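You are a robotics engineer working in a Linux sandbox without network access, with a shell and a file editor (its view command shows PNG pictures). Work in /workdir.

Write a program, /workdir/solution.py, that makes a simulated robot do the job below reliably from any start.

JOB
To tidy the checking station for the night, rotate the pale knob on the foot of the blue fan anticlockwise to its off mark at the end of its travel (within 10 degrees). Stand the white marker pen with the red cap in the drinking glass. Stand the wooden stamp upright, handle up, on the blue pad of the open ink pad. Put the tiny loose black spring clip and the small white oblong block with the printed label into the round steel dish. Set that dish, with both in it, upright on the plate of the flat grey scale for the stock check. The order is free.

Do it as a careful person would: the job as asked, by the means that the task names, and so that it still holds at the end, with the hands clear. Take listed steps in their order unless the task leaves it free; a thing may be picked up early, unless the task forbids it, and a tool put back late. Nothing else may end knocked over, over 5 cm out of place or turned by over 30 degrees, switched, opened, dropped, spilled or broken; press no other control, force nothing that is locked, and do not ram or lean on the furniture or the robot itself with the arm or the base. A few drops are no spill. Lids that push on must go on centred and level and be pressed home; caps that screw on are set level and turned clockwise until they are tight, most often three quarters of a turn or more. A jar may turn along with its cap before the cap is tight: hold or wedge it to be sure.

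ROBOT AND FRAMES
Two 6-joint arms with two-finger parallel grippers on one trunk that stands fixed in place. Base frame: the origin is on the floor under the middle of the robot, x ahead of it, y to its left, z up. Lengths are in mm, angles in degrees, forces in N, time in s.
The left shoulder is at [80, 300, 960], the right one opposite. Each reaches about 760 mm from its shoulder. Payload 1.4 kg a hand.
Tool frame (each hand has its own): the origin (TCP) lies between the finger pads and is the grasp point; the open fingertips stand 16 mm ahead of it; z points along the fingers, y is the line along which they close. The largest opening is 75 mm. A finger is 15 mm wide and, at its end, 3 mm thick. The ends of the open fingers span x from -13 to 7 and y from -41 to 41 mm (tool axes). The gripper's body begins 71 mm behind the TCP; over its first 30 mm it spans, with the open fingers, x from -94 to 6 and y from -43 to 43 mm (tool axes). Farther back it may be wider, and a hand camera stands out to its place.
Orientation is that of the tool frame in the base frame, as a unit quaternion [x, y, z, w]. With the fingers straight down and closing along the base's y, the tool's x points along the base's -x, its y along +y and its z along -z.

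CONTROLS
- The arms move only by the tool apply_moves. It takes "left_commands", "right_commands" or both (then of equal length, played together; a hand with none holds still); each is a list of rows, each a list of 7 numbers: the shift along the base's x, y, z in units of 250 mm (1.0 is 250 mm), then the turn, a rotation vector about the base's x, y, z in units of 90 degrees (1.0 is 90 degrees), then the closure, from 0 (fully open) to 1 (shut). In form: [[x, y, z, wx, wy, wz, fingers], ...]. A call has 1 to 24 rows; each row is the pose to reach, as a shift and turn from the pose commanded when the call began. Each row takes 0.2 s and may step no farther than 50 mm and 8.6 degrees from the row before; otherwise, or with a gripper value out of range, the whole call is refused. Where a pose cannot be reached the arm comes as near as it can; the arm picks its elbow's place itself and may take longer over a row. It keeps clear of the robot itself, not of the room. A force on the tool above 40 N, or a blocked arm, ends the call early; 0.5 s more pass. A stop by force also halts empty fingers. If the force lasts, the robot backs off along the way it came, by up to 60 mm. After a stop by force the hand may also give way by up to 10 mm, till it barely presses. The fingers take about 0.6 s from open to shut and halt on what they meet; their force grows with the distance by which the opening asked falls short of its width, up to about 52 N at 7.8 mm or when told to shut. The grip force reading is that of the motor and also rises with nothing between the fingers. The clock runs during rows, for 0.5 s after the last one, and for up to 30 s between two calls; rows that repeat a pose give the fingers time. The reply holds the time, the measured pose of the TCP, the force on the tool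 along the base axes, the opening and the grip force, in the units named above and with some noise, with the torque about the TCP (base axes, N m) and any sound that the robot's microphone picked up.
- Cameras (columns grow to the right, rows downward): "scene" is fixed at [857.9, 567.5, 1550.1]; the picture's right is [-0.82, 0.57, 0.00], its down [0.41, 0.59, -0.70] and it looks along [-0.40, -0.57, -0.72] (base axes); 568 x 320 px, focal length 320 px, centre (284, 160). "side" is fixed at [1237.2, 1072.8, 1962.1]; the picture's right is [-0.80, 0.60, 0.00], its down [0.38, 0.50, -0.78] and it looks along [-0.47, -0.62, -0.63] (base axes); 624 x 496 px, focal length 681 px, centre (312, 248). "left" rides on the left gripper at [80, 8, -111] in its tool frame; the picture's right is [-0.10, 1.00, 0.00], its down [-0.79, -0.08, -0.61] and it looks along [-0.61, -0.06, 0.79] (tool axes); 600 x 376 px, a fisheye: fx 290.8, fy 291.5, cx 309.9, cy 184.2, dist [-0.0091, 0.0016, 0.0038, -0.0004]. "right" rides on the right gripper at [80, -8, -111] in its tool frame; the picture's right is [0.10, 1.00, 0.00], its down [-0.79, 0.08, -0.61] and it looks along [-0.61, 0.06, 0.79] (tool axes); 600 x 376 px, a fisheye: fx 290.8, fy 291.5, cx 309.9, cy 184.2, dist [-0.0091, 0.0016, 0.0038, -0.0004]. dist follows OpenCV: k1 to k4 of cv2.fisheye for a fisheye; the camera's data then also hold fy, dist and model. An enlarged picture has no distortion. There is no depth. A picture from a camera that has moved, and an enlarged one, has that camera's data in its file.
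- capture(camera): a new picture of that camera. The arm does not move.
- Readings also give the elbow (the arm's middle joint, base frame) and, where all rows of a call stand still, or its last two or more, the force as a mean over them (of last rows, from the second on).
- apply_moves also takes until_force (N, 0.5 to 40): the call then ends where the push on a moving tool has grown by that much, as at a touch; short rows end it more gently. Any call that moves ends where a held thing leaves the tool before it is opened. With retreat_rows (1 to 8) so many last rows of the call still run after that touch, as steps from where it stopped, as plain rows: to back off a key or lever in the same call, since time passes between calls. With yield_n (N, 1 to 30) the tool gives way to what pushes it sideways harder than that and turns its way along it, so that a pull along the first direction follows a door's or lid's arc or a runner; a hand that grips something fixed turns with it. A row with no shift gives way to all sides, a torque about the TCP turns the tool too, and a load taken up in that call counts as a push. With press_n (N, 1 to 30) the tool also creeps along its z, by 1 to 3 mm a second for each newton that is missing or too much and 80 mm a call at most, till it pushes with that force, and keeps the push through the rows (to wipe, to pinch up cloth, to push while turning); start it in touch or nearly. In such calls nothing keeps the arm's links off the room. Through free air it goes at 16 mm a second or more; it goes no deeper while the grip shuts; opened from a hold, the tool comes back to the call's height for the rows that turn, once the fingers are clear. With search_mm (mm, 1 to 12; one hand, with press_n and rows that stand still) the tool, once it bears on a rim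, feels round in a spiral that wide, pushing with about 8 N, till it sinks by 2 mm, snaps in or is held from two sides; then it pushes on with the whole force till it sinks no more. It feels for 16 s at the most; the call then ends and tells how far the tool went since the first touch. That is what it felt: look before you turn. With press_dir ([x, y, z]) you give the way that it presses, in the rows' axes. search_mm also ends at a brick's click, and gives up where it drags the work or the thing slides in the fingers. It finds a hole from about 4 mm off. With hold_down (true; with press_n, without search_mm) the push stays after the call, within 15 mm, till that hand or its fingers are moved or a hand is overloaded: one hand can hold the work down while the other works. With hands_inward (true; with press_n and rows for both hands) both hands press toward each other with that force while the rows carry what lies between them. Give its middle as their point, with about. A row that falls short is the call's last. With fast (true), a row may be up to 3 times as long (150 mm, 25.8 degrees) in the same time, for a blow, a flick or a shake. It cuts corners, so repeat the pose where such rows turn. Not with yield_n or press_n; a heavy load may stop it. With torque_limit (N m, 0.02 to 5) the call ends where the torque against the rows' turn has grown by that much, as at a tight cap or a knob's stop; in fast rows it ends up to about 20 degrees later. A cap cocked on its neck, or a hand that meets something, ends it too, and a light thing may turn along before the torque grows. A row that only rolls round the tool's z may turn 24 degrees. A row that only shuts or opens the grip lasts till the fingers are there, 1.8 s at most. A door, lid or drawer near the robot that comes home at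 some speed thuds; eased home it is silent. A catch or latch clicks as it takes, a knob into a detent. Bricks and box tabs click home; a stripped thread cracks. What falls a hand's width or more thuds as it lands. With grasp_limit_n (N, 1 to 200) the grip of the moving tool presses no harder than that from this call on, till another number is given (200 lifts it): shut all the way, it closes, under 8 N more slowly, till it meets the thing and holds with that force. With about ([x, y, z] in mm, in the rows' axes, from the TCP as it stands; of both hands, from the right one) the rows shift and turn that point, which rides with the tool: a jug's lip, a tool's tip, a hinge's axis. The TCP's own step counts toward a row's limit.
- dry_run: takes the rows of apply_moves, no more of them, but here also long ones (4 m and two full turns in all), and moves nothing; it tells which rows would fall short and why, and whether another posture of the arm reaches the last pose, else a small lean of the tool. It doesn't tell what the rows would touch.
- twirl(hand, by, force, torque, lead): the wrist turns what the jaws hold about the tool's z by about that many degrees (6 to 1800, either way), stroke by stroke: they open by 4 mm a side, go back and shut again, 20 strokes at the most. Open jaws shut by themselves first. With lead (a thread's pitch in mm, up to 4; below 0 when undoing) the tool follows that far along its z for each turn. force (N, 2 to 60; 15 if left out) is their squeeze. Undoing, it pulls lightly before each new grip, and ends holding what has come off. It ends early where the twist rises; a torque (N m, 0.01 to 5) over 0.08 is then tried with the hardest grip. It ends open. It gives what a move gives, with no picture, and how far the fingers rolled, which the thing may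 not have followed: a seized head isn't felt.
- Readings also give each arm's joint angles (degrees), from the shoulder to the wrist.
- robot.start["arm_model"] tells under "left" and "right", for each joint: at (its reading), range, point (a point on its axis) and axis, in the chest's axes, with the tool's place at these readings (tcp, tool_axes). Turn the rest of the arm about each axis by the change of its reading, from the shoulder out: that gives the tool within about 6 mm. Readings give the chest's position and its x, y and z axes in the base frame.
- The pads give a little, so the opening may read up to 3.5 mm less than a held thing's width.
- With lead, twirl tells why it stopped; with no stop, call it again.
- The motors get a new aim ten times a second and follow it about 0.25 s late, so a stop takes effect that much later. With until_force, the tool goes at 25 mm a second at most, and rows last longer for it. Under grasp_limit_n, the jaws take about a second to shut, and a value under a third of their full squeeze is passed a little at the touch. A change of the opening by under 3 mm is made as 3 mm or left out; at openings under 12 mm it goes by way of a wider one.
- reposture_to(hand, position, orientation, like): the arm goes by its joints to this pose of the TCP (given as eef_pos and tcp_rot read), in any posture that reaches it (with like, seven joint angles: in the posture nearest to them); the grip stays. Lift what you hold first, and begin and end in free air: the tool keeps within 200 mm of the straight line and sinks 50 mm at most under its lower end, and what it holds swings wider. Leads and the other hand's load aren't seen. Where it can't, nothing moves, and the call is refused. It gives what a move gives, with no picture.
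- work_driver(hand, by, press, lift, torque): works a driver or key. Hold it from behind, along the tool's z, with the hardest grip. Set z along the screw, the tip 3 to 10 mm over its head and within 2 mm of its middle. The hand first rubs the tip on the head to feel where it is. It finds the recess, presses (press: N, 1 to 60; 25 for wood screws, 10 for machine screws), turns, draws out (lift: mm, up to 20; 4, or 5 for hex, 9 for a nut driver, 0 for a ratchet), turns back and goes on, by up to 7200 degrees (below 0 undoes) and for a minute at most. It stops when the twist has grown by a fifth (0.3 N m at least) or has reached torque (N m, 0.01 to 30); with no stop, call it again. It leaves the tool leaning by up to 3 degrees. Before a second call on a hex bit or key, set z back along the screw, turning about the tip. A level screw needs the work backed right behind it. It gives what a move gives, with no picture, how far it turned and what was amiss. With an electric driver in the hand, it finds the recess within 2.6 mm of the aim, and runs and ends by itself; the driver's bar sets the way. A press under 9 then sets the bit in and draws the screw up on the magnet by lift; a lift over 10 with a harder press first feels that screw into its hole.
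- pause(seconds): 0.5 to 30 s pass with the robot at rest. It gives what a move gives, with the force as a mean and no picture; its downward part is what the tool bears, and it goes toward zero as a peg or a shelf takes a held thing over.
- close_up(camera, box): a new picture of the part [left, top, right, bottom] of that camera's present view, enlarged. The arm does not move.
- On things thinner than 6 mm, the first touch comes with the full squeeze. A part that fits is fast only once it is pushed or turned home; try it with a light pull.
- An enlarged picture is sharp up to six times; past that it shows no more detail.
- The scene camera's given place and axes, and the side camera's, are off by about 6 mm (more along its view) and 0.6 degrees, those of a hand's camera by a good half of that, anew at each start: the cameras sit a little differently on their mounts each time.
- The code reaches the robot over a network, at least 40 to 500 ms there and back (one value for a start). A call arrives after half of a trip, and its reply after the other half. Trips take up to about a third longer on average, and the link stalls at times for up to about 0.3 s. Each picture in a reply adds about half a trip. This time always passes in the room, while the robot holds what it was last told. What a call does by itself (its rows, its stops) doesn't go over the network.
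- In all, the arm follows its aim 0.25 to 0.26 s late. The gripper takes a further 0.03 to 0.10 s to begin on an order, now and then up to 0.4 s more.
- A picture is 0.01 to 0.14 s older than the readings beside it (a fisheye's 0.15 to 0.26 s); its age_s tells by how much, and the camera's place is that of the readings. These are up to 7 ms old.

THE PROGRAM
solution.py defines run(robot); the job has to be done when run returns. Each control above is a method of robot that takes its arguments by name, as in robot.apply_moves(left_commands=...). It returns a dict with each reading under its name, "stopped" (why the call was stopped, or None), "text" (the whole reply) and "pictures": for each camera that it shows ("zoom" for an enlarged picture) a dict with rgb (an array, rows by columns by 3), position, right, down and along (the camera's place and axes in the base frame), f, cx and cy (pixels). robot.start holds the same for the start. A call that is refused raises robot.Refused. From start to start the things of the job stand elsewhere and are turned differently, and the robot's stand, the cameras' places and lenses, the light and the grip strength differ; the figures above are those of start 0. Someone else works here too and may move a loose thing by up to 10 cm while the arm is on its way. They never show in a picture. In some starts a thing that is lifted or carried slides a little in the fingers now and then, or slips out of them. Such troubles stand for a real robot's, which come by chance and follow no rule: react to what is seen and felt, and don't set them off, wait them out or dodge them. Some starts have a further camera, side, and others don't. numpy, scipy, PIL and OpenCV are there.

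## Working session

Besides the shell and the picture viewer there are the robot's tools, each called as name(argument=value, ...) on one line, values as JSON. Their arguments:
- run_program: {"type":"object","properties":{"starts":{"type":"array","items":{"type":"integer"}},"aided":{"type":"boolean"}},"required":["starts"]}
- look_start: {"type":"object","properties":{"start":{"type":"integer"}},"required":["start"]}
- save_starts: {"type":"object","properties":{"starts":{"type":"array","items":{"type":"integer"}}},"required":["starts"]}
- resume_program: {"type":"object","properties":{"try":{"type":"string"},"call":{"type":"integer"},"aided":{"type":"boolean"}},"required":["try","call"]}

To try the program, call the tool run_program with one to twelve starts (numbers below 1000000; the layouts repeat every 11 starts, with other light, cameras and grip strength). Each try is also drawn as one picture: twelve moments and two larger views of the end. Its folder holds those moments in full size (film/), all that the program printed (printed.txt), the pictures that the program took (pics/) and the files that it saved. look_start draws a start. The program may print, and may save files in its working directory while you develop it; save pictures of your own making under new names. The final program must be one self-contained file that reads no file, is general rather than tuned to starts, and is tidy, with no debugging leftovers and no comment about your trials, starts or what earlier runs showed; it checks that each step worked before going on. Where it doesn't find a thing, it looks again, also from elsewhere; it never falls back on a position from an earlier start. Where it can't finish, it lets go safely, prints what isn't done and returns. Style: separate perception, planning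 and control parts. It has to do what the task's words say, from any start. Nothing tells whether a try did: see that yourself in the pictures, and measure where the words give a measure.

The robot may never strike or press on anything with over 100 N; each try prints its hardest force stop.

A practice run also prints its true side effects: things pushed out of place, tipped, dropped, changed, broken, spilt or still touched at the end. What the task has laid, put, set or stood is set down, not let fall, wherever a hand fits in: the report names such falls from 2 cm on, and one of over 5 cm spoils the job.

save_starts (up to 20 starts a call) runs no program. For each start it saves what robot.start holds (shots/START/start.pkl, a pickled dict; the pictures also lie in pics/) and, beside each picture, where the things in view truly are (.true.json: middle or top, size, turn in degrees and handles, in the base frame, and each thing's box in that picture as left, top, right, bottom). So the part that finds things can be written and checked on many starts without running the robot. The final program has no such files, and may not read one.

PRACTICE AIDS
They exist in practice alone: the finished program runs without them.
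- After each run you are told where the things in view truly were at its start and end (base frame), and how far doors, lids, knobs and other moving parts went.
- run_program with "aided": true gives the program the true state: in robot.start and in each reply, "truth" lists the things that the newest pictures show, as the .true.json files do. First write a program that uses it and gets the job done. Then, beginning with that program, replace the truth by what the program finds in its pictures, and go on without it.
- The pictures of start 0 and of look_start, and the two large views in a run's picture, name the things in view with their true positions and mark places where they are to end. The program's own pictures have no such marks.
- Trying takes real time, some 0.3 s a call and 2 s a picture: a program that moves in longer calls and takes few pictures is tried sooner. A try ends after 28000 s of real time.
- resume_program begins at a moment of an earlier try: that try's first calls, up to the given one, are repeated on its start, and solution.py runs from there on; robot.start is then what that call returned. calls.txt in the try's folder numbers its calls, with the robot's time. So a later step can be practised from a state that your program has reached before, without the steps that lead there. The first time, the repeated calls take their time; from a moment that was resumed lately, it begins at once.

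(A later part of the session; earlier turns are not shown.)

```bash
cd /workdir && wc -l src/*.py && cat build.py && cat src/d_planning.py
```

```text
   252 src/a_geometry.py
   375 src/b_cameras.py
   556 src/c_things.py
   353 src/d_planning.py
   247 src/e_control.py
   356 src/f_job.py
  2139 total
"""build.py [dev file ...]: writes lib.py (all sources) and solution.py (sources plus dev hooks, if any)."""
import glob, sys
text = "\n\n".join(open(f).read().strip("\n") + "\n" for f in sorted(glob.glob("/workdir/src/*.py")))
open("/workdir/tools/lib.py", "w").write(text)
if sys.argv[1:] != ["lib"]:
    for name in sys.argv[1:]:
        text += "\n\n" + open(f"/workdir/dev/{name}.py").read()
    open("/workdir/solution.py", "w").write(text)
compile(text, "solution.py", "exec")
# ======================================================================================================
# Planning
# ======================================================================================================

def strain(value, least, enough):
    """A cost that is 0 from enough on, 1 at the least that will do, and endless below that."""
    return np.where(value < least, np.inf, np.clip((enough - value) / (enough - least), 0, 1) ** 2)


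def bearing(hand, points):
    """The direction in which points lie from an arm's base."""
    return np.arctan2(*np.moveaxis(points - hand.chain.points[0], -1, 0)[1::-1])


class Obstacles:
    """Tells how near an arm comes to the things on the bench."""

    FAR = 105.0

    def __init__(self, things, clutter):
        self.things, self.clutter = list(things), clutter

    def without(self, kind):
        return Obstacles([thing for thing in self.things if thing.kind is not kind], self.clutter)

    def distance(self, points):
        nearest = np.minimum(self.clutter.distance(points), self.FAR)
        for thing in self.things:
            box = apply(thing.pose, thing.kind.box)
            close = np.all((points > box.min(0) - self.FAR) & (points < box.max(0) + self.FAR), -1)
            nearest[close] = np.minimum(nearest[close], thing.distance(points[close]))
        return nearest

    def gaps(self, hand, joints, opening, load=None, floor=None):
        """The gap left by an arm's body, and that left by its fingers and their load, which may come down on a floor."""
        centres, radii = hand.body.bulk(joints)
        body = np.min(np.minimum(self.distance(centres), centres[..., 2] - BENCH) - radii, -1)
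        points = np.vstack([finger_points(opening), apply(load.pose, load.kind.skin) if load else np.empty((0, 3))])
        points = apply(hand.chain.forward(joints), points)
        if floor is not None:
            points[..., 2] = np.maximum(points[..., 2], floor + 12)
        return body, np.minimum(self.distance(points), points[..., 2] - BENCH).min(-1)

    def cost(self, hand, poses, opening, load=None, floor=None):
        """How awkward each straight way is; poses holds a row of tool poses for each way."""
        joints, room = hand.solve(poses)
        cost = 2 * strain(room.min(-1), 0.5 * DEG, 12 * DEG)
        fine = np.isfinite(cost)
        if fine.any():
            body, fingers = self.gaps(hand, joints[fine], opening, load, floor)
            cost[fine] += 4 * strain(body.min(-1), 4, 25) + 4 * strain(fingers.min(-1), 1.5, 10)
        return cost


def ways_in(poses, approaches):
    """For each tool pose, a few poses on the straight way to it from an offset."""
    return moved(poses[:, None], np.array([0, 0.25, 0.55, 1])[:, None] * approaches[:, None])


def lowest_finger(poses, opening):
    return apply(poses, finger_points(opening, -20))[..., 2].min(-1)


# ---- Looking ------------------------------------------------------------------------------------------

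def plan_look(hand, thing, obstacles, taken=()):
    """A tool pose from which the hand's camera sees a thing from near and above, and not as from the places taken."""
    target, size = thing.middle, min(thing.kind.radius, 110)
    yaws, pitches, rolls, aims, ranges = combinations(
        bearing(hand, target) + degrees(-60, 60, 20), degrees(-20, 70, 10), degrees(-90, 90, 30), degrees(20, 28, 8),
        90 + (60 + 1.5 * size) * np.array([1, 1.25, 1.6]))
    poses = tool_axes(yaws, pitches, rolls)
    rays = np.einsum("nab,nb->na", poses[:, :3, :3], np.c_[-np.sin(aims), 0 * aims, np.cos(aims)])
    eyes = target - ranges[:, None] * rays
    poses[:, :3, 3] = eyes - poses[:, :3, :3] @ hand.lens[:3, 3]
    joints, room = hand.solve(poses)
    cost = (3 * strain(room, 3 * DEG, 18 * DEG) + 4 * strain(-rays[:, 2], 0.3, 0.95) + ranges / 250 + 0.2 * np.abs(rolls)
            + 0.1 * np.abs(joints - hand.joints).sum(-1))
    for place in taken:
        cost += 2 * ramp(rays @ unit(target - place), 0.82, 1)
    best = np.argsort(cost)[:300]
    best = best[np.isfinite(cost[best])]
    if not len(best):
        return None
    sight = np.linspace(target + (size + 5) * -rays[best], eyes[best], 14, axis=1)
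    cost = (cost[best] + 3 * strain(np.minimum(*obstacles.gaps(hand, joints[best], FULL_OPENING)), 18, 40)
            + 3 * ramp(obstacles.without(GLASS).without(thing.kind).distance(sight).min(-1), 12, 0))
    return poses[best[cost.argmin()]] if cost.min() < np.inf else None


# ---- Picking up and setting down ----------------------------------------------------------------------

@dataclass
class Handling:
    """How a kind of thing is held. Pinches are rows of a point, a closing axis and a width, in its own frame.

    The margin is the room beside each open finger, and the sag is how far the thing's weight turns it in the pads.
    """

    pinches: list
    margin: float
    force: float
    tilts: np.ndarray
    weight: float
    keep_level: bool = False
    sag: float = 0.0


def rim_pinch(angle):
    outward = heading(angle)
    return np.r_[70.5 * outward + 31 * Z, unit(outward - 0.25 * Z), 3]


HANDLING = {
    BLOCK: Handling([np.r_[0, 0, 11, Y, 36], np.r_[0, 0, 11, Z, 22]], 11, 35, degrees(-24, 24, 4), 0.5),
    CLIP: Handling([np.r_[-1, -1, 7, Y, 4], np.r_[-3, -1, 7, Z, 12]], 11, 30, degrees(-24, 24, 4), 0),
    PEN: Handling([np.r_[end, 0, 9, 0, np.cos(a), np.sin(a), 17.5] for end in (-40, 40) for a in degrees(0, 170, 10)],
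                  11, 35, np.zeros(1), 0.2),
    STAMP: Handling([np.r_[STAMP_BALL * Z - 2 * Z, heading(a), 31] for a in degrees(0, 170, 10)], 12, 35,
                    degrees(-16, 16, 8), 0.4, True),
    DISH: Handling([rim_pinch(a) for a in degrees(0, 350, 10)], 12, 200, degrees(-5, 5, 5), 2.9, True, 6 * DEG)}
PAD_SPOT = np.array([-3.0, 0, 4])
RELEASE_PLAY = 16.0


@dataclass
class Grasp:
    """A way to take a thing from its origin. The load is the thing as it then sits in the tool's frame."""

    pose: np.ndarray
    approach: np.ndarray
    width: float
    opening: float
    origin: np.ndarray
    load: Thing
    cost: float


@dataclass
class Release:
    pose: np.ndarray
    approach: np.ndarray
    cost: float


def pinch_poses(thing, pinch, tilts, floor, opening):
    """Tool poses for a pinch, how the thing would sit in the shut fingers for each, and how poor that hold is."""
    point, axis, width = apply(thing.pose, pinch[None, :3])[0], thing.pose[:3, :3] @ pinch[3:6], pinch[6]
    down = unit(axis[2] * axis - Z)
    frame = np.eye(4)
    frame[:3, :3] = np.transpose([np.cross(axis, down), axis, down])
    flips, leans, tilts = combinations((0, np.pi), degrees(-60, 60, 5), tilts)
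    square_on = frame @ turn(Z, flips) @ turn(Y, leans)
    poses = square_on @ turn(X, tilts)
    poses[:, :3, 3] = point - poses[:, :3, :3] @ PAD_SPOT
    raised = np.maximum(floor + 1.5 - lowest_finger(poses, opening), 0)
    poses[:, 2, 3] += raised
    spots = apply(inverse(poses), point[None])[:, 0]
    bite = 16 - spots[:, 2] - width / 2 * np.abs(np.tan(tilts)) * (thing.kind is BLOCK)
    loads = inverse(poses) @ thing.pose
    if thing.kind is not STAMP:
        loads = shift(spots) @ turn(X, tilts) @ shift(-spots) @ loads
    loads = moved(loads, -spots * Y)
    tipping = unit(np.cross(Z, thing.middle - point)) @ poses[:, :3, :3]
    loads = pivoted(loads, spots, HANDLING[thing.kind].sag * tipping)
    edge = np.minimum(FINGER_EDGE - spots[:, 0], spots[:, 0] + 23 - spots[:, 2])
    cost = 2 * strain(bite, 1, 9) + 2 * strain(edge, 1.5, 7) + (tilts / (20 * DEG)) ** 2 + 0.3 * leans ** 2
    return poses, loads, cost + strain(-poses[:, 2, 2], 0.3, 0.8)


def plan_grasps(hand, thing, obstacles):
    """The ways for a hand to take a thing, the best first."""
    handling, grasps = HANDLING[thing.kind], []
    floor = apply(thing.pose, thing.kind.vertices)[:, 2].min()
    for pinch in handling.pinches:
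        if abs(thing.pose[2, :3] @ pinch[3:6]) < 0.55:
            opening = pinch[6] + 2 * handling.margin
            poses, loads, own = pinch_poses(thing, pinch, handling.tilts, floor, opening)
            fine = np.isfinite(own) & (hand.solve(poses)[1] > 0)
            for slant, extra in ((0.6, 0), (1.2, 0.1), (0, 0.2)) if fine.any() else ():
                approaches = 60 * unit((1 - slant) * Z - slant * poses[fine, :3, 2])
                costs = own[fine] + extra + obstacles.cost(hand, ways_in(poses[fine], approaches), opening, None, floor)
                for pose, approach, load, cost in zip(poses[fine], approaches, loads[fine], costs):
                    if cost < np.inf:
                        grasps.append(Grasp(pose, approach, pinch[6], opening, thing.pose, Thing(thing.kind, load), cost))
    return sorted(grasps, key=lambda grasp: grasp.cost)


def goals(grasp, home):
    """Poses in which a held thing would be rightly placed, a cost for each, and how high to come in from."""
    load, foot = grasp.load, home.place
    if load.kind is PEN:
        leans, ways, spins = combinations(degrees(0, 16, 8), degrees(0, 315, 45), degrees(0, 345, 15))
        gripped_end = np.sign(inverse(load.pose)[0, 3])
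        feet = foot + (GLASS_FLOOR + 9 * np.sin(leans))[:, None] * Z - 55 * np.tan(leans)[:, None] * heading(ways)
        poses = shift(feet) @ turn(Z, ways) @ turn(Y, leans) @ turn(Z, spins - ways) @ pen_on_end(gripped_end)
        wanted = (leans > 0) | (ways == 0)
        return poses[wanted], (2 * leans + 0.3 * (gripped_end < 0))[wanted], 100.0
    if load.kind is STAMP:
        halves, skews = combinations((-np.pi / 2, np.pi / 2), degrees(-30, 30, 5))
        return home.pose @ shift(PAD_CENTRE) @ turn(Z, halves + skews), (skews / (20 * DEG)) ** 2, 25.0
    if load.kind is DISH:
        poses = home.pose @ shift(PAN_CENTRE) @ turn(Z, degrees(0, 355, 5))
        return poses, np.zeros(len(poses)), 16.0
    small = load.kind is CLIP
    offsets = np.vstack([np.zeros(3), circle(30 if small else 20, 0, 8)])
    rest = max((load.kind.rest(tumble) for tumble in (np.eye(4), *load.kind.tumbled)),
               key=lambda pose: pose[2, :3] @ (grasp.pose @ load.pose)[2, :3])
    tips = degrees(-36, 36, 12) if small else degrees(-10, 10, 10)
    yaws, spots, nods, rolls = combinations(degrees(0, 340, 20), np.arange(len(offsets)), tips, degrees(-12, 12, 12))
    poses = turn(Z, yaws) @ turn(Y, nods) @ turn(X, rolls) @ rest
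    sunk = apply(poses, load.kind.vertices)[..., 2].min(-1, keepdims=True)
    costs = (1 if small else 4) * np.hypot(nods, rolls) + 0.3 * (spots == 0)
    return moved(poses, foot + (DISH_FLOOR - sunk) * Z + offsets[spots]), costs, 50.0


def plan_release(hand, grasp, home, obstacles, earlier=None):
    """The best way to set down what a grasp holds, near an earlier plan if need be; None if there is none."""
    load = grasp.load
    targets, own, height = goals(grasp, home)
    poses = targets @ inverse(load.pose)
    floor = apply(targets[0], load.kind.vertices)[:, 2].min()
    opening = grasp.width + RELEASE_PLAY
    own = own + strain(lowest_finger(poses, opening) - floor, -4, 1)
    if HANDLING[load.kind].keep_level:
        own += 0.2 * np.abs(hand.solve(poses)[0] - hand.solve(grasp.pose)[0])[:, 5] ** 2
    if earlier:
        own += np.minimum(pose_gap(poses, earlier.pose) / 50, 1.5)
    approaches = np.tile(height * Z, (len(poses), 1))
    obstacles = obstacles.without(load.kind)
    best = np.argsort(own + 2 * strain(hand.solve(poses)[1], 0.5 * DEG, 12 * DEG))[:500]
    best = best[np.argsort(own[best] + obstacles.cost(hand, poses[best, None], opening, load, floor))[:40]]
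    costs = own[best] + obstacles.cost(hand, ways_in(poses[best], approaches[best]), opening, load, floor)
    index = best[costs.argmin()]
    return Release(poses[index], approaches[index], costs.min()) if costs.min() < np.inf else None


def plan_transfer(hand, thing, home, obstacles):
    """The grasp that costs least together with its release, and that cost."""
    best, least, tried = None, np.inf, []
    for grasp in plan_grasps(hand, thing, obstacles):
        if grasp.cost >= least or len(tried) > 40:
            break
        if all(pose_gap(grasp.pose, other) > 21 for other in tried):
            tried.append(grasp.pose)
            release = plan_release(hand, grasp, home, obstacles)
            if release and grasp.cost + release.cost < least:
                best, least = grasp, grasp.cost + release.cost
    return best, least


# ---- The knob -----------------------------------------------------------------------------------------

@dataclass
class Stroke:
    """The flat end of the shut fingers, lying on its side, pushes the knob's ridge round by its near end.

    Angles are the way that this end points. The fan's cage leaves no room for the gripper to take hold of the knob.
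    """

    axis: np.ndarray
    start: float
    end: float
    axes: np.ndarray

    TIP = np.array([-6.5, 0, 16])
    SPOT = np.array([8, -RIDGE[1], RIDGE[2] - 4])

    def pose(self, angle):
        """The tool's pose when it touches the ridge at some angle."""
        tip = self.axis + turn(Z, angle)[:3, :3] @ self.SPOT
        return shift(tip - self.axes[..., :3, :3] @ self.TIP) @ self.axes

    def angle(self, pose):
        """The angle that the ridge must have come to, with the tool at a pose."""
        tip = apply(pose, self.TIP[None])[0] - self.axis
        angle = np.arctan2(tip[1], tip[0]) + np.arcsin(min(-self.SPOT[1] / np.hypot(*tip[:2]), 1))
        return self.end + wrap(angle - self.end)

    def push(self, angle):
        """The direction to push in: along the fingers at first, and square to the ridge once that is past them."""
        fingers = np.arctan2(self.axes[1, 2], self.axes[0, 2])
        return heading(fingers + max(wrap(angle + np.pi / 2 - fingers), 0)) - 0.15 * Z

    def drawn_back(self, pose, distance):
        return moved(pose, -distance * unit(self.axes[..., :3, 2] - 0.1 * Z))

    def standby(self):
        return self.drawn_back(self.pose(self.start), 35)


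def plan_stroke(hand, knob, setting, obstacles):
    """The best way for a hand to push the knob anticlockwise by its setting, and its cost."""
    ahead = bearing(hand, knob.place)
    start = ahead - np.pi / 2 - setting / 2
    start += wrap(yaw_of(knob.pose) - start, np.pi)
    yaws, pitches, rolls = combinations(ahead + degrees(-40, 40, 4), degrees(42, 78, 3), degrees(-100, -80, 10))
    ways = Stroke(knob.place, start, start + setting, tool_axes(yaws, pitches, rolls))
    poses = np.stack([ways.standby(), *(ways.pose(start + share * (setting + 12 * DEG)) for share in (0, 0.5, 1))], 1)
    costs = (obstacles.cost(hand, poses, 0.0, None, knob.place[2] + RIDGE[2]) + 2 * (rolls + np.pi / 2) ** 2
             + 8 * wrap(yaws - ways.end - 58 * DEG) ** 2 + (yaws - ahead) ** 2 + 3 * (pitches - 69 * DEG) ** 2)
    return Stroke(knob.place, start, ways.end, ways.axes[costs.argmin()]), costs.min()


# ---- Routes -------------------------------------------------------------------------------------------

def rest_pose(hand):
    """Where a hand waits, out of the way of the other hand and of the cameras."""
    outward = np.sign(hand.chain.points[0, 1])
    return shift([230, outward * 430, 1000]) @ tool_axes(outward * 35 * DEG, 20 * DEG)


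def swing(hand, start, end, level):
    """Joint angles from one tool pose to another, and the room along them. A level swing keeps the tool's lean."""
    (first, last), rooms = hand.solve(np.array([start, end]))
    shares = np.linspace(0, 1, 4 + int(np.abs(last - first).max() / (3 * DEG)))
    if not level:
        return first + shares[:, None] * (last - first), rooms[1:]
    base = hand.chain.points[0]
    about_base = shift(base) @ turn(Z, shares * (bearing(hand, end[:3, 3]) - bearing(hand, start[:3, 3]))) @ shift(-base)
    return hand.solve(about_base @ between(start, inverse(about_base[-1]) @ end, shares))


def detours(hand, start, end):
    """Rows of poses to pass through between two poses, from the lowest and shortest on."""
    def over(pose, height, drawn_in):
        return moved(pose, max(height - pose[2, 3], 0) * Z - drawn_in * heading(bearing(hand, pose[:3, 3])))

    yield []
    low = min(start[2, 3], end[2, 3])
    for rise, drawn_in in itertools.product((15, 30, 50, 75, 105, 140, 190), (0, 50, 120)):
        first, second = over(start, low + rise, drawn_in), over(end, low + rise, drawn_in)
        yield from ([first], [second], [first, second])
    for drawn_in in (0, 60, 130):
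        yield [over(start, start[2, 3] + 40, drawn_in), rest_pose(hand), over(end, end[2, 3] + 40, drawn_in)]


def plan_route(hand, end, obstacles, opening, load=None):
    """Legs of joint angles that take the tool to a pose, well clear of everything."""
    start, level = hand.pose, bool(load) and HANDLING[load.kind].keep_level
    ends = hand.solve(np.array([start, end]))[0]
    at_ends = np.minimum(*obstacles.gaps(hand, ends, opening, load))
    for wanted in (14 if load else 25, 7):
        for stops in detours(hand, start, end):
            poses = [start, *stops, end]
            legs, rooms = zip(*(swing(hand, a, b, level) for a, b in zip(poses, poses[1:]) if not np.allclose(a, b) or len(poses) == 2))
            if np.concatenate(rooms).min() > -1 * DEG:
                path = np.vstack(legs)
                travel = np.linalg.norm(hand.chain.forward(path)[:, None, :3, 3] - [start[:3, 3], end[:3, 3]], axis=-1)
                needed = np.minimum(wanted, np.min(at_ends - 2 + 0.08 * travel, -1))
                if np.all(np.minimum(*obstacles.gaps(hand, path, opening, load)) >= needed):
                    return legs
    raise Trouble(f"no free way for the {hand.side} arm")
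```

```bash
cd /workdir && cat src/e_control.py
```

```text
# ======================================================================================================
# Control
# ======================================================================================================

class Hand:
    """Moves one soft arm through true joint angles, making up for its errors, its friction and its load."""

    FRICTION = np.radians([0.2, 0.15, 0.09, 0.2, 0.28, 0.28])
    GEAR_LOSS = np.radians([0.058, 0.058, 0.058, 0.14, 0.14, 0.14])
    STIFFNESS = np.array([80.0, 80.0, 80.0, 10.0, 10.0, 10.0])
    JOINT_STEP = np.radians([7, 7, 8, 8, 8, 9])

    def __init__(self, robot, side):
        self.robot, self.side = robot, side
        self.nominal = Chain(robot.start["arm_model"][side], np.array(robot.start["chest position"]))
        self.drift, self.read_joints = np.zeros(6), None
        self.take(robot.start)
        self.lens = inverse(self.read_pose) @ camera_pose(robot.start["pictures"][side])
        self.errors = ArmErrors(self.nominal, self.lens)
        self.chain = self.errors.chain
        self.body = Body(self.chain, self.lens)
        self.command = self.read_pose
        self.closure = 0.0
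        self.force = np.zeros(3)
        self.grasp = None
        self.way_out = None
        self.stopped = False

    def take(self, reply):
        self.read_pose = shift(reply[self.side + "_eef_pos"])
        self.read_pose[:3, :3] = Rotation.from_quat(reply[self.side + "_tcp_rot"]).as_matrix()
        joints = self.nominal.solve(self.read_pose)[0]
        if self.read_joints is not None:
            self.drift = np.clip(self.drift + (joints - self.read_joints) / (0.15 * DEG), -1, 1)
        self.read_joints = joints
        self.opening = reply[self.side + "_width"]

    @property
    def joints(self):
        return self.read_joints + self.errors.deviation(self.read_joints, self.drift)

    @property
    def pose(self):
        return self.chain.forward(self.joints)

    @property
    def load(self):
        return self.grasp.load if self.grasp else None

    def solve(self, poses):
        """True joint angles for tool poses, and the room to the limits, which hold for the angles as read."""
        joints, room = self.chain.solve(poses)
        read = joints - self.errors.deviation(self.chain.SQUARE, 0.0)
        limits = self.chain.limits
        to_limits = np.minimum(read - limits[:, 0], limits[:, 1] - read).min(-1)
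        return joints, np.minimum(np.minimum(room + 2 * DEG, to_limits), (read[..., 2] - 24 * DEG) / 2)

    def leads(self, joints):
        """How much farther the joints have to be aimed: to exert the tool's force, and to overcome friction."""
        point = apply(self.chain.forward(joints), (self.load.middle if self.load else Stroke.TIP)[None])[..., 0, :]
        work, weight = self.force @ self.chain.jacobian(joints, point)[..., :3, :] / 1000, self.nominal.weight(joints)
        return (work - 0.015 * weight) / self.STIFFNESS, self.FRICTION + self.GEAR_LOSS * np.abs(work - weight)

    def send(self, aims, closures=None, **options):
        """Plays rows that aim the motors at the given joint angles."""
        poses = self.nominal.forward(np.clip(aims, self.chain.limits[:, 0] + 0.5 * DEG, self.chain.limits[:, 1] - 0.5 * DEG))
        closures = np.full(len(poses), self.closure) if closures is None else closures
        rows, last = [], self.command
        for pose, closure in zip(poses, closures):
            size = max(np.linalg.norm(pose[:3, 3] - last[:3, 3]) / 48, np.linalg.norm(rotation_between(last, pose)) / (8.3 * DEG))
            rows.extend((step, closure) for step in between(last, pose, np.linspace(0, 1, int(size) + 2)[1:]))
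            last = pose
        for first in range(0, len(rows), 24):
            part = rows[first:first + 24]
            commands = [[*map(float, (pose[:3, 3] - self.command[:3, 3]) / 250),
                         *map(float, rotation_between(self.command, pose) / (np.pi / 2)), float(closure)]
                        for pose, closure in part]
            reply = self.robot.apply_moves(**{self.side + "_commands": commands}, **options)
            self.take(reply)
            self.command, self.closure = part[-1]
            if reply["stopped"]:
                self.command, self.stopped = self.read_pose, True
                raise Trouble(f"the {self.side} arm was stopped ({reply['stopped']})")

    def paced(self, path, speed):
        """The rows of a way through joint angles that starts and ends gently and keeps under a speed (mm a row)."""
        poses = self.chain.forward(path)
        lengths = np.max([np.linalg.norm(np.diff(poses[:, :3, 3], axis=0), axis=-1) / speed,
                          np.linalg.norm(rotation_between(poses[:-1], poses[1:]), axis=-1) / (min(speed / 4, 8) * DEG),
                          np.abs(np.diff(path, axis=0) / self.JOINT_STEP).max(-1)], 0)
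        marks = np.r_[0, np.cumsum(lengths + 1e-9)]
        count = int(marks[-1]) + 4
        pace = np.minimum(np.minimum(np.arange(1, count + 1) / 2, np.arange(count, 0, -1) / 5), 1)
        along = np.cumsum(pace) / pace.sum() * marks[-1]
        return np.transpose([np.interp(along, marks, column) for column in path.T])

    def follow(self, path, speed=40.0, opening=None, rest=1):
        """Goes through a row of true joint angles, from where the arm is; the fingers move on the way."""
        rows = self.paced(np.vstack([self.joints, path]), speed)
        drift, drifts = self.drift, []
        for step in np.diff(np.vstack([self.joints, rows]), axis=0):
            drift = np.clip(drift + step / (0.1 * DEG), -1, 1)
            drifts.append(drift)
        load, friction = self.leads(rows)
        aims = rows - self.errors.deviation(rows, np.array(drifts)) + load + friction * drifts
        if opening is not None:
            self.closure = 1 - opening / FULL_OPENING
        self.send(np.vstack([aims] + [aims[-1]] * rest))
        self.drift = drift

    def line(self, target, speed=20.0, **options):
        """Goes straight to a tool pose."""
        joints, room = self.solve(between(self.pose, target, np.linspace(0, 1, 13)[1:]))
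        if room.min() < -3 * DEG:
            raise Trouble(f"the {self.side} arm cannot reach that far")
        self.follow(joints, speed, **options)

    def settle(self, target, tolerance=1.2, tries=4):
        """Nudges the joints that friction has left short of a tool pose. Returns the distance that remains."""
        goal = self.solve(target)[0]
        load, friction = self.leads(goal)
        for _ in range(tries):
            if np.linalg.norm(self.pose[:3, 3] - target[:3, 3]) < tolerance:
                break
            levers = np.linalg.norm(self.chain.jacobian(goal, target[:3, 3])[:3], axis=0)
            short = goal - self.joints
            way = np.sign(short) * (np.abs(short) * levers > 0.35 * tolerance)
            lead = self.nominal.solve(self.command)[0] - self.read_joints - load
            lead = np.where(way != 0, short + way * np.maximum(0.8 * friction, way * lead), 0.6 * lead)
            self.send(np.tile(self.read_joints + load + lead, (2, 1)))
        return np.linalg.norm(self.pose[:3, 3] - target[:3, 3])

    def lower(self, target, deepest):
        """Goes down toward a pose and past it, until the tool or its load rests. Returns the height left over it."""
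        height = self.pose[2, 3] - target[2, 3]
        while height > -deepest:
            height = max(height - 20, 8) if height > 9 else height - 6
            aim, before = moved(target, height * Z), self.pose[2, 3]
            if height < 0:
                self.force = np.zeros(3)
            self.line(aim, 8)
            lag = self.pose[2, 3] - aim[2, 3]
            if lag > 12 or (lag > 6 and before - self.pose[2, 3] < 1.5):
                break
            if height == 8 and lag < 5:
                self.settle(aim, 2, 3)
        return self.pose[2, 3] - target[2, 3]

    def relax(self):
        """Stops pushing, where the arm is."""
        self.force = np.zeros(3)
        self.send(np.tile(self.read_joints, (2, 1)))

    def wait(self):
        self.take(self.robot.pause(seconds=0.5))

    def resume(self):
        """After a stop, gives the motors a known aim again: where the arm is."""
        if self.stopped:
            reply = self.robot.pause(seconds=0.5)
            self.take(reply)
            self.command, self.stopped = self.read_pose, False
            self.take(self.robot.reposture_to(hand=self.side, position=reply[self.side + "_eef_pos"],
                                              orientation=reply[self.side + "_tcp_rot"],
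                                              like=reply[self.side + "_joint angles"]))

    def fingers(self, opening, force=None, steps=1):
        """Opens or shuts the fingers with the arm at rest."""
        closure = 1 - opening / FULL_OPENING
        closures = np.r_[np.linspace(1 - self.opening / FULL_OPENING, closure, steps + 1)[1:], closure]
        options = {"grasp_limit_n": force} if force else {}
        self.send(np.tile(self.nominal.solve(self.command)[0], (len(closures), 1)), closures.clip(0, 1), **options)

    def holds(self, width):
        """Whether the shut fingers have something of about a width between them."""
        return max(width - 7, 0.9) < self.opening < width + 6


class Cameras:
    """Takes pictures, with the robot's own body masked out of them."""

    def __init__(self, robot, hands):
        self.robot, self.hands = robot, hands
        self.balances = {side: Balance() for side in (None, *SIDES)}
        read = camera_pose(robot.start["pictures"]["scene"])
        self.overview = self.view(robot.start["pictures"]["scene"], Station(read, read.copy()))

    def view(self, picture, station):
        view = View(picture, station, self.balances[station.side])
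        for hand in self.hands.values():
            own = view.station.side == hand.side
            tool = view.station.pose @ inverse(hand.errors.mount()) if own else hand.pose
            hulls = [apply(tool, np.vstack(pair)) for slices in gripper_slices(hand.opening) for pair in zip(slices, slices[1:])]
            view.hide_hulls(hulls, (1.5 if hand.errors.sightings else 5) if own else 8)
            if not own:
                view.hide_balls(*hand.body.bulk(hand.joints))
        return view

    def from_hand(self, hand):
        for _ in range(3):
            picture = self.robot.capture(camera=hand.side)["pictures"][hand.side]
            if np.linalg.norm(picture["position"] - (hand.read_pose @ hand.lens)[:3, 3]) < 0.7:
                break
            hand.wait()
        station = Station(camera_pose(picture), None, hand.side, hand.read_joints, hand.drift)
        station.pose = hand.errors.camera(station)[0]
        return self.view(picture, station)

    def enlarged(self, view, points):
        """A new, enlarged picture of the part of a view that holds some points, in a list that is empty if none does."""
        pixels = view.project(points)
        low, high = np.clip([pixels.min(0), pixels.max(0)], 0, view.size).round().astype(int)
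        if np.min(high - low) < 16:
            return []
        reply = self.robot.close_up(camera=view.station.side or "scene", box=[*map(int, low), *map(int, high)])
        return [self.view(reply["pictures"]["zoom"], view.station)]


def push_round(hand, stroke):
    """Pushes the knob's ridge along its arc to its stop, and sets the fingertip on anew whenever it strays."""
    angle, trim = stroke.start, np.zeros(3)
    for _ in range(5):
        behind = moved(stroke.drawn_back(stroke.pose(angle - 25 * DEG), 8), trim)
        hand.line(behind, 8)
        hand.settle(behind)
        angle, astray = push_on(hand, stroke, angle, trim)
        hand.force = np.zeros(3)
        if astray is None:
            break
        trim = 0.5 * trim - 0.35 * astray
    hand.line(stroke.drawn_back(hand.pose, 30), 8)


def push_on(hand, stroke, angle, trim):
    """Pushes harder as long as the ridge stays put. Returns the angle reached, and any way the fingertip strayed."""
    at, push = angle - 35 * DEG, 0.0
    for _ in range(25):
        hand.force = push * stroke.push(at)
        hand.line(moved(stroke.pose(at + 18 * DEG), trim), 3)
        before, at = at, stroke.angle(hand.pose)
        astray = (hand.pose - stroke.pose(at))[:3, 3]
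        if np.abs(astray).max() > 5.8:
            return angle, astray
        angle, push = max(angle, at), push + 1.2 if at < before + 6 * DEG else 0.6 * push
        if push > (4.5 if at > stroke.end - 8 * DEG else 10) or at > stroke.end + 15 * DEG:
            break
    return angle, None
```

```bash
cd /workdir && cat src/f_job.py
```

```text
# ======================================================================================================
# The job
# ======================================================================================================

STEPS = {KNOB: "turn the fan's knob to its off mark", DISH: "set the dish on the scale",
         BLOCK: "put the block in the dish", CLIP: "put the clip in the dish",
         STAMP: "stand the stamp on the ink pad", PEN: "stand the pen in the glass"}

# Places of the left hand, high over the bench, with its yaw, pitch and roll in degrees. The right hand mirrors them.
FIRST_TOUR = ((400, 300, 930, 0, -4, 0), (470, 380, 980, 0, 12, 50), (480, 240, 1000, -10, 30, 0),
              (450, 130, 970, 10, 12, -60), (400, 100, 960, -60, 20, 0))
SECOND_TOUR = ((330, 360, 960, 20, 0, 30), (540, 330, 990, 0, 35, -30), (520, 120, 990, -25, 25, 30),
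               (340, 170, 950, -30, 0, 0))


def around(point, size):
    return box_corners(point - size, point + size)


class Job:
    """Surveys the bench, does the steps one by one, and goes over them until a look finds all of them done."""

    PASSES, ATTEMPTS, TOURS = 4, 4, 4

    def __init__(self, robot):
        self.hands = {side: Hand(robot, side) for side in SIDES}
        self.cameras = Cameras(robot, self.hands)
        self.calibration = Calibration({side: hand.errors for side, hand in self.hands.items()})
        self.workplace = Workplace()
        self.things = self.workplace.things
        self.undone = dict.fromkeys(STEPS, "it was not begun")
        self.tours_left = self.TOURS
        self.handled = False

    # ---- Moving about ---------------------------------------------------------------------------------

    def obstacles(self, hand):
        return Obstacles(self.workplace.others(hand.load and hand.load.kind), self.workplace.clutter)

    def go(self, hand, pose, opening=None):
        """Takes a hand to a pose, once the other one is out of the way."""
        for other in self.hands.values():
            if other is not hand:
                self.fly(other, rest_pose(other))
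        self.travel(hand, pose, opening)

    def travel(self, hand, pose, opening=None):
        legs = plan_route(hand, pose, self.obstacles(hand), max(hand.opening, opening or 0), hand.load)
        for leg in legs:
            hand.follow(leg, 25 if hand.load else 42, opening, rest=int(leg is legs[-1]))

    def fly(self, hand, pose):
        """Takes an empty hand to a pose high over the bench."""
        if np.linalg.norm((hand.pose - pose)[:3, 3]) < 30:
            return
        if self.workplace.clutter:
            self.travel(hand, pose, FULL_OPENING)
        else:
            hand.follow(swing(hand, hand.pose, pose, False)[0], 45)

    def park(self):
        for hand in self.hands.values():
            self.fly(hand, rest_pose(hand))

    # ---- Looking --------------------------------------------------------------------------------------

    def tour(self, stops):
        """Pictures of the whole bench: from both hands, high over it, and from the scene camera."""
        views = []
        self.park()
        for hand, outward in zip(self.hands.values(), (1, -1)):
            for x, y, z, yaw, pitch, roll in stops:
                axes = tool_axes(outward * yaw * DEG, pitch * DEG, outward * roll * DEG)
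                self.fly(hand, shift([x, outward * y, z]) @ axes)
                views.append(self.cameras.from_hand(hand))
            self.park()
        for x, y in itertools.product((400, 640), (-330, -90, 150, 390)):
            views += self.from_afar(np.array([x, y, BENCH + 20]), 130)
        return views

    def from_afar(self, point, reach):
        return self.cameras.enlarged(self.cameras.overview, around(point, np.array([reach, reach, min(reach, 40)])))

    def survey(self):
        """Learns the errors of arms and cameras, and finds the things."""
        views = self.tour(FIRST_TOUR)
        for side, hand in self.hands.items():
            own = [view for view in views if view.station.side == side]
            hand.errors.sightings = find_fingertips(own, hand.lens, hand.opening)
        self.calibration.add(views, (40, 12, 4))
        for side, balance in self.cameras.balances.items():
            balance.learn([view for view in views if view.station.side == side])
        self.workplace.survey(views)
        if self.workplace.missing:
            views = self.survey_again(views)
        self.workplace.clutter = Clutter(views, self.things.values())

    def survey_again(self, earlier=()):
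        self.tours_left -= 1
        views = self.tour((FIRST_TOUR, SECOND_TOUR)[self.tours_left % 2])
        self.calibration.add(views, (12, 4))
        views += earlier
        self.workplace.survey(views)
        return views

    def require(self, *kinds):
        """Makes sure that the places of some things are known."""
        if self.workplace.missing.intersection(kinds) and self.tours_left:
            self.survey_again()
        for kind in kinds:
            if kind in self.workplace.missing:
                raise Trouble(f"the {kind.name} is nowhere to be seen")

    def glance(self, hand, thing):
        """New pictures from a hand where it is: a whole one, and an enlarged one of a thing."""
        view = self.cameras.from_hand(hand)
        self.calibration.add([view], (6, 3))
        return [view, *self.cameras.enlarged(view, around(thing.middle, thing.kind.radius + 12))]

    def look_at(self, hand, thing, earlier=()):
        """Pictures of a thing from near by, and not from the places of earlier ones."""
        obstacles, places = self.obstacles(hand), [view.place for view in earlier]
        for looker in sorted(self.hands.values(), key=lambda other: other is not hand):
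            pose = plan_look(looker, thing, obstacles, places)
            if pose is not None:
                self.go(looker, pose, FULL_OPENING)
                return self.glance(looker, thing)
        raise Trouble(f"there is no place to look at the {thing.kind.name} from")

    def nearest_hand(self, thing):
        return min(self.hands.values(), key=lambda hand: np.linalg.norm(thing.middle - hand.chain.points[0]))

    def locate(self, hand, kind):
        """Finds out from near by where a thing is now: where it was, or somewhere around there."""
        for _ in range(2):
            views = self.look_at(hand, self.things[kind])
            thing = self.workplace.match(kind, views)
            if thing.quality < 0.75:
                views += self.look_at(hand, self.things[kind], views)
                thing = self.workplace.match(kind, views)
            if self.workplace.accept(thing):
                return
            if not self.workplace.search_near(kind, views + self.from_afar(self.things[kind].middle, 150)):
                break
        self.workplace.missing.add(kind)
        raise Trouble(f"the {kind.name} is not where it was")

    # ---- The knob -------------------------------------------------------------------------------------

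    def switch_off_fan(self):
        self.require(FAN)
        hand, seat = self.nearest_hand(self.things[FAN]), Thing(KNOB, self.things[FAN].pose @ KNOB_SEAT)
        for pushes_left in (3, 2, 1, 0):
            views = self.look_at(hand, seat)
            views += self.look_at(hand, seat, views)
            knob, setting = read_knob(self.things[FAN], views)
            self.things[FAN].pose = moved(self.things[FAN].pose, knob.place - seat.place)
            seat.pose = self.things[FAN].pose @ KNOB_SEAT
            if abs(setting) < 5 * DEG:
                return
            if pushes_left:
                self.push_knob(hand, knob, setting)
        raise Trouble(f"the knob stays {setting / DEG:.0f} degrees from the mark")

    def push_knob(self, hand, knob, setting):
        stroke, cost = plan_stroke(hand, knob, setting, self.obstacles(hand))
        if cost == np.inf:
            raise Trouble("the knob is out of reach")
        self.handled = True
        self.go(hand, stroke.standby(), 0.0)
        views = best_views(knob, self.glance(hand, knob))
        across = 3 * np.array([np.r_[unit(np.cross(knob.middle - hand.pose[:3, 3], Z)), 0, 0, 0], np.r_[Z, 0, 0, 0]])
        stroke.axis = fit(knob, views, (), (5, 3, 2), across).place
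        hand.way_out = stroke.standby()
        push_round(hand, stroke)
        hand.way_out = None

    # ---- Moving things --------------------------------------------------------------------------------

    def bring_home(self, kind):
        """Takes a thing to where it belongs, unless it is there, and looks whether it is there in the end."""
        self.require(kind, HOMES[kind])
        hand = self.nearest_hand(self.things[kind])
        if not self.workplace.is_placed(kind):
            hand = self.plan_transfer(kind, self.hands.values())[0]
            self.locate(hand, HOMES[kind])
            self.locate(hand, kind)
        if not self.workplace.is_placed(kind):
            hand, grasp = self.plan_transfer(kind, self.hands.values(), hand)
            self.handled = True
            self.pick_up(hand, grasp)
            self.deliver(hand)
        self.locate(hand, kind)
        if not self.workplace.is_placed(kind):
            raise Trouble(f"the {kind.name} is not in its place")

    def plan_transfer(self, kind, hands, favoured=None):
        thing, home = self.things[kind], self.things[HOMES[kind]]
        plans = [(hand, *plan_transfer(hand, thing, home, self.obstacles(hand))) for hand in hands]
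        hand, grasp, _ = min(plans, key=lambda plan: plan[2] - 0.7 * (plan[0] is favoured))
        if grasp is None:
            self.locate(self.nearest_hand(thing), kind)
            raise Trouble(f"there is no way to bring the {kind.name} to the {home.kind.name}")
        return hand, grasp

    def pick_up(self, hand, grasp):
        kind, handling = grasp.load.kind, HANDLING[grasp.load.kind]
        self.go(hand, moved(grasp.pose, grasp.approach), grasp.opening)
        hand.way_out = hand.pose
        for share in (0.4, 0):
            self.aim(hand, grasp)
            hand.line(moved(grasp.pose, share * grasp.approach), 12 if share else 7)
            miss = hand.settle(moved(grasp.pose, share * grasp.approach))
        if miss > 5:
            raise Trouble(f"the fingers do not get round the {kind.name}")
        grasp.load.pose = moved(grasp.load.pose, (inverse(hand.pose) @ grasp.pose)[:3, 3] * (1, 0, 1))
        hand.grasp = grasp
        hand.fingers(0.0, handling.force)
        if not hand.holds(grasp.width):
            hand.grasp = None
            hand.fingers(grasp.opening)
            raise Trouble(f"the fingers missed the {kind.name}")
        hand.force, hand.way_out = handling.weight * Z, None
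        lifted = moved(grasp.pose, 30 * Z + 0.4 * grasp.approach * (1, 1, 0))
        hand.line(lifted, 10)
        hand.settle(lifted, 3)
        self.check_load(hand)

    def aim(self, hand, grasp):
        """Corrects a grasp by a look from where the hand is."""
        before = self.things[grasp.load.kind]
        thing = fit(before, best_views(before, self.glance(hand, before)), self.workplace.others(before.kind))
        if self.workplace.accept(thing):
            grasp.pose, grasp.origin = thing.pose @ inverse(before.pose) @ grasp.pose, thing.pose
        elif thing.exposure > 0.6:
            raise Trouble(f"the {thing.kind.name} is no longer where it was")

    def check_load(self, hand):
        """Feels and looks whether a hand still holds its load, and notes how that sits in the fingers."""
        load = hand.load
        if not hand.holds(hand.grasp.width):
            raise Trouble(f"the {load.kind.name} has slipped")
        if load.kind is not CLIP:
            held = Thing(load.kind, hand.pose @ load.pose)
            views = self.glance(hand, held) + self.from_afar(held.middle, load.kind.radius + 30)
            seen = fit_load(load, views[0].station.pose @ inverse(hand.errors.mount()), views)
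            if seen.quality > 0.5:
                hand.grasp.load = seen

    def deliver(self, hand):
        """Carries a load over its home, checks both once more from there, and sets it down."""
        release = self.plan_release(hand)
        for _ in range(4):
            self.go(hand, moved(release.pose, release.approach))
            self.check_load(hand)
            self.check_home(hand)
            earlier, release = release, self.plan_release(hand, release)
            if pose_gap(earlier.pose, release.pose) < 40 and self.set_down(hand, release):
                return
        raise Trouble(f"the {hand.load.kind.name} does not come to rest in its place")

    def check_home(self, hand):
        kind = HOMES[hand.load.kind]
        views = self.glance(hand, self.things[kind]) + self.from_afar(self.things[kind].middle, 150)
        held = self.things[hand.load.kind] = Thing(hand.load.kind, hand.pose @ hand.load.pose)
        home = self.workplace.match(kind, views)
        if not self.workplace.accept(home) and home.exposure > 0.8 and home.quality < 0.6 * kind.proof:
            raise Trouble(f"the {kind.name} is not where the {held.kind.name} was to go")

    def plan_release(self, hand, earlier=None):
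        home = self.things[HOMES[hand.load.kind]]
        release = plan_release(hand, hand.grasp, home, self.obstacles(hand), earlier)
        if release is None:
            raise Trouble(f"there is no way to set the {hand.load.kind.name} down")
        return release

    def set_down(self, hand, release, anyway=False):
        """Lowers a load until it rests. Lets go of it if that is at about the right height, and says whether."""
        above, grasp = moved(release.pose, release.approach), hand.grasp
        hand.line(above, 15)
        hand.settle(above, 2)
        hand.way_out = above
        rests = -22 < hand.lower(release.pose, 45 if anyway else 32) < 18 or anyway
        if rests:
            hand.relax()
            self.things[grasp.load.kind] = Thing(grasp.load.kind, release.pose @ grasp.load.pose)
            hand.grasp = None
            hand.fingers(grasp.width + RELEASE_PLAY, steps=3)
            above = moved(release.pose, 45 * unit(Z - 0.5 * release.pose[:3, 2]))
        else:
            hand.force = HANDLING[grasp.load.kind].weight * Z
        hand.line(above, 10)
        hand.way_out = None
        return rests

    def recover(self, hand):
        """After trouble: draws a hand clear, and puts back what it still holds."""
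        hand.resume()
        grasp, way_out, hand.way_out = hand.grasp, hand.way_out, None
        if grasp and hand.opening < 0.9:
            carried = (hand.pose @ grasp.load.pose - grasp.origin)[:3, 3]
            self.things[grasp.load.kind] = Thing(grasp.load.kind, moved(grasp.origin, carried * (1, 1, 0)))
            hand.grasp = None
        hand.force = HANDLING[grasp.load.kind].weight * Z if hand.grasp else np.zeros(3)
        if way_out is not None:
            hand.line(way_out, 10)
        if hand.grasp:
            back = Release(grasp.origin @ inverse(hand.load.pose), 25 * Z, 0.0)
            self.travel(hand, moved(back.pose, back.approach))
            self.set_down(hand, back, anyway=True)

    # ---- The whole ------------------------------------------------------------------------------------

    def attempt(self, step):
        try:
            for hand in self.hands.values():
                self.recover(hand)
            if step is KNOB:
                self.switch_off_fan()
            else:
                self.bring_home(step)
        except Exception as trouble:
            self.undone[step] = str(trouble)
            return False
        self.undone.pop(step, None)
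        return True

    def work(self):
        self.survey()
        for _ in range(self.PASSES):
            self.handled = False
            for step in STEPS:
                for _ in range(self.ATTEMPTS):
                    if self.attempt(step):
                        break
            if not self.handled:
                break

    def finish(self):
        """Leaves both hands empty and clear of the bench, and tells what is not done."""
        for hand in self.hands.values():
            for _ in range(2):
                    self.recover(hand)
                    self.fly(hand, rest_pose(hand))
        for step, reason in self.undone.items():
            print(f"Not done: {STEPS[step]} ({reason}).")


def run(robot):
    job = Job(robot)
    try:
        job.work()
    except Exception as trouble:
        print(f"The work was broken off: {trouble}.")
    job.finish()
```

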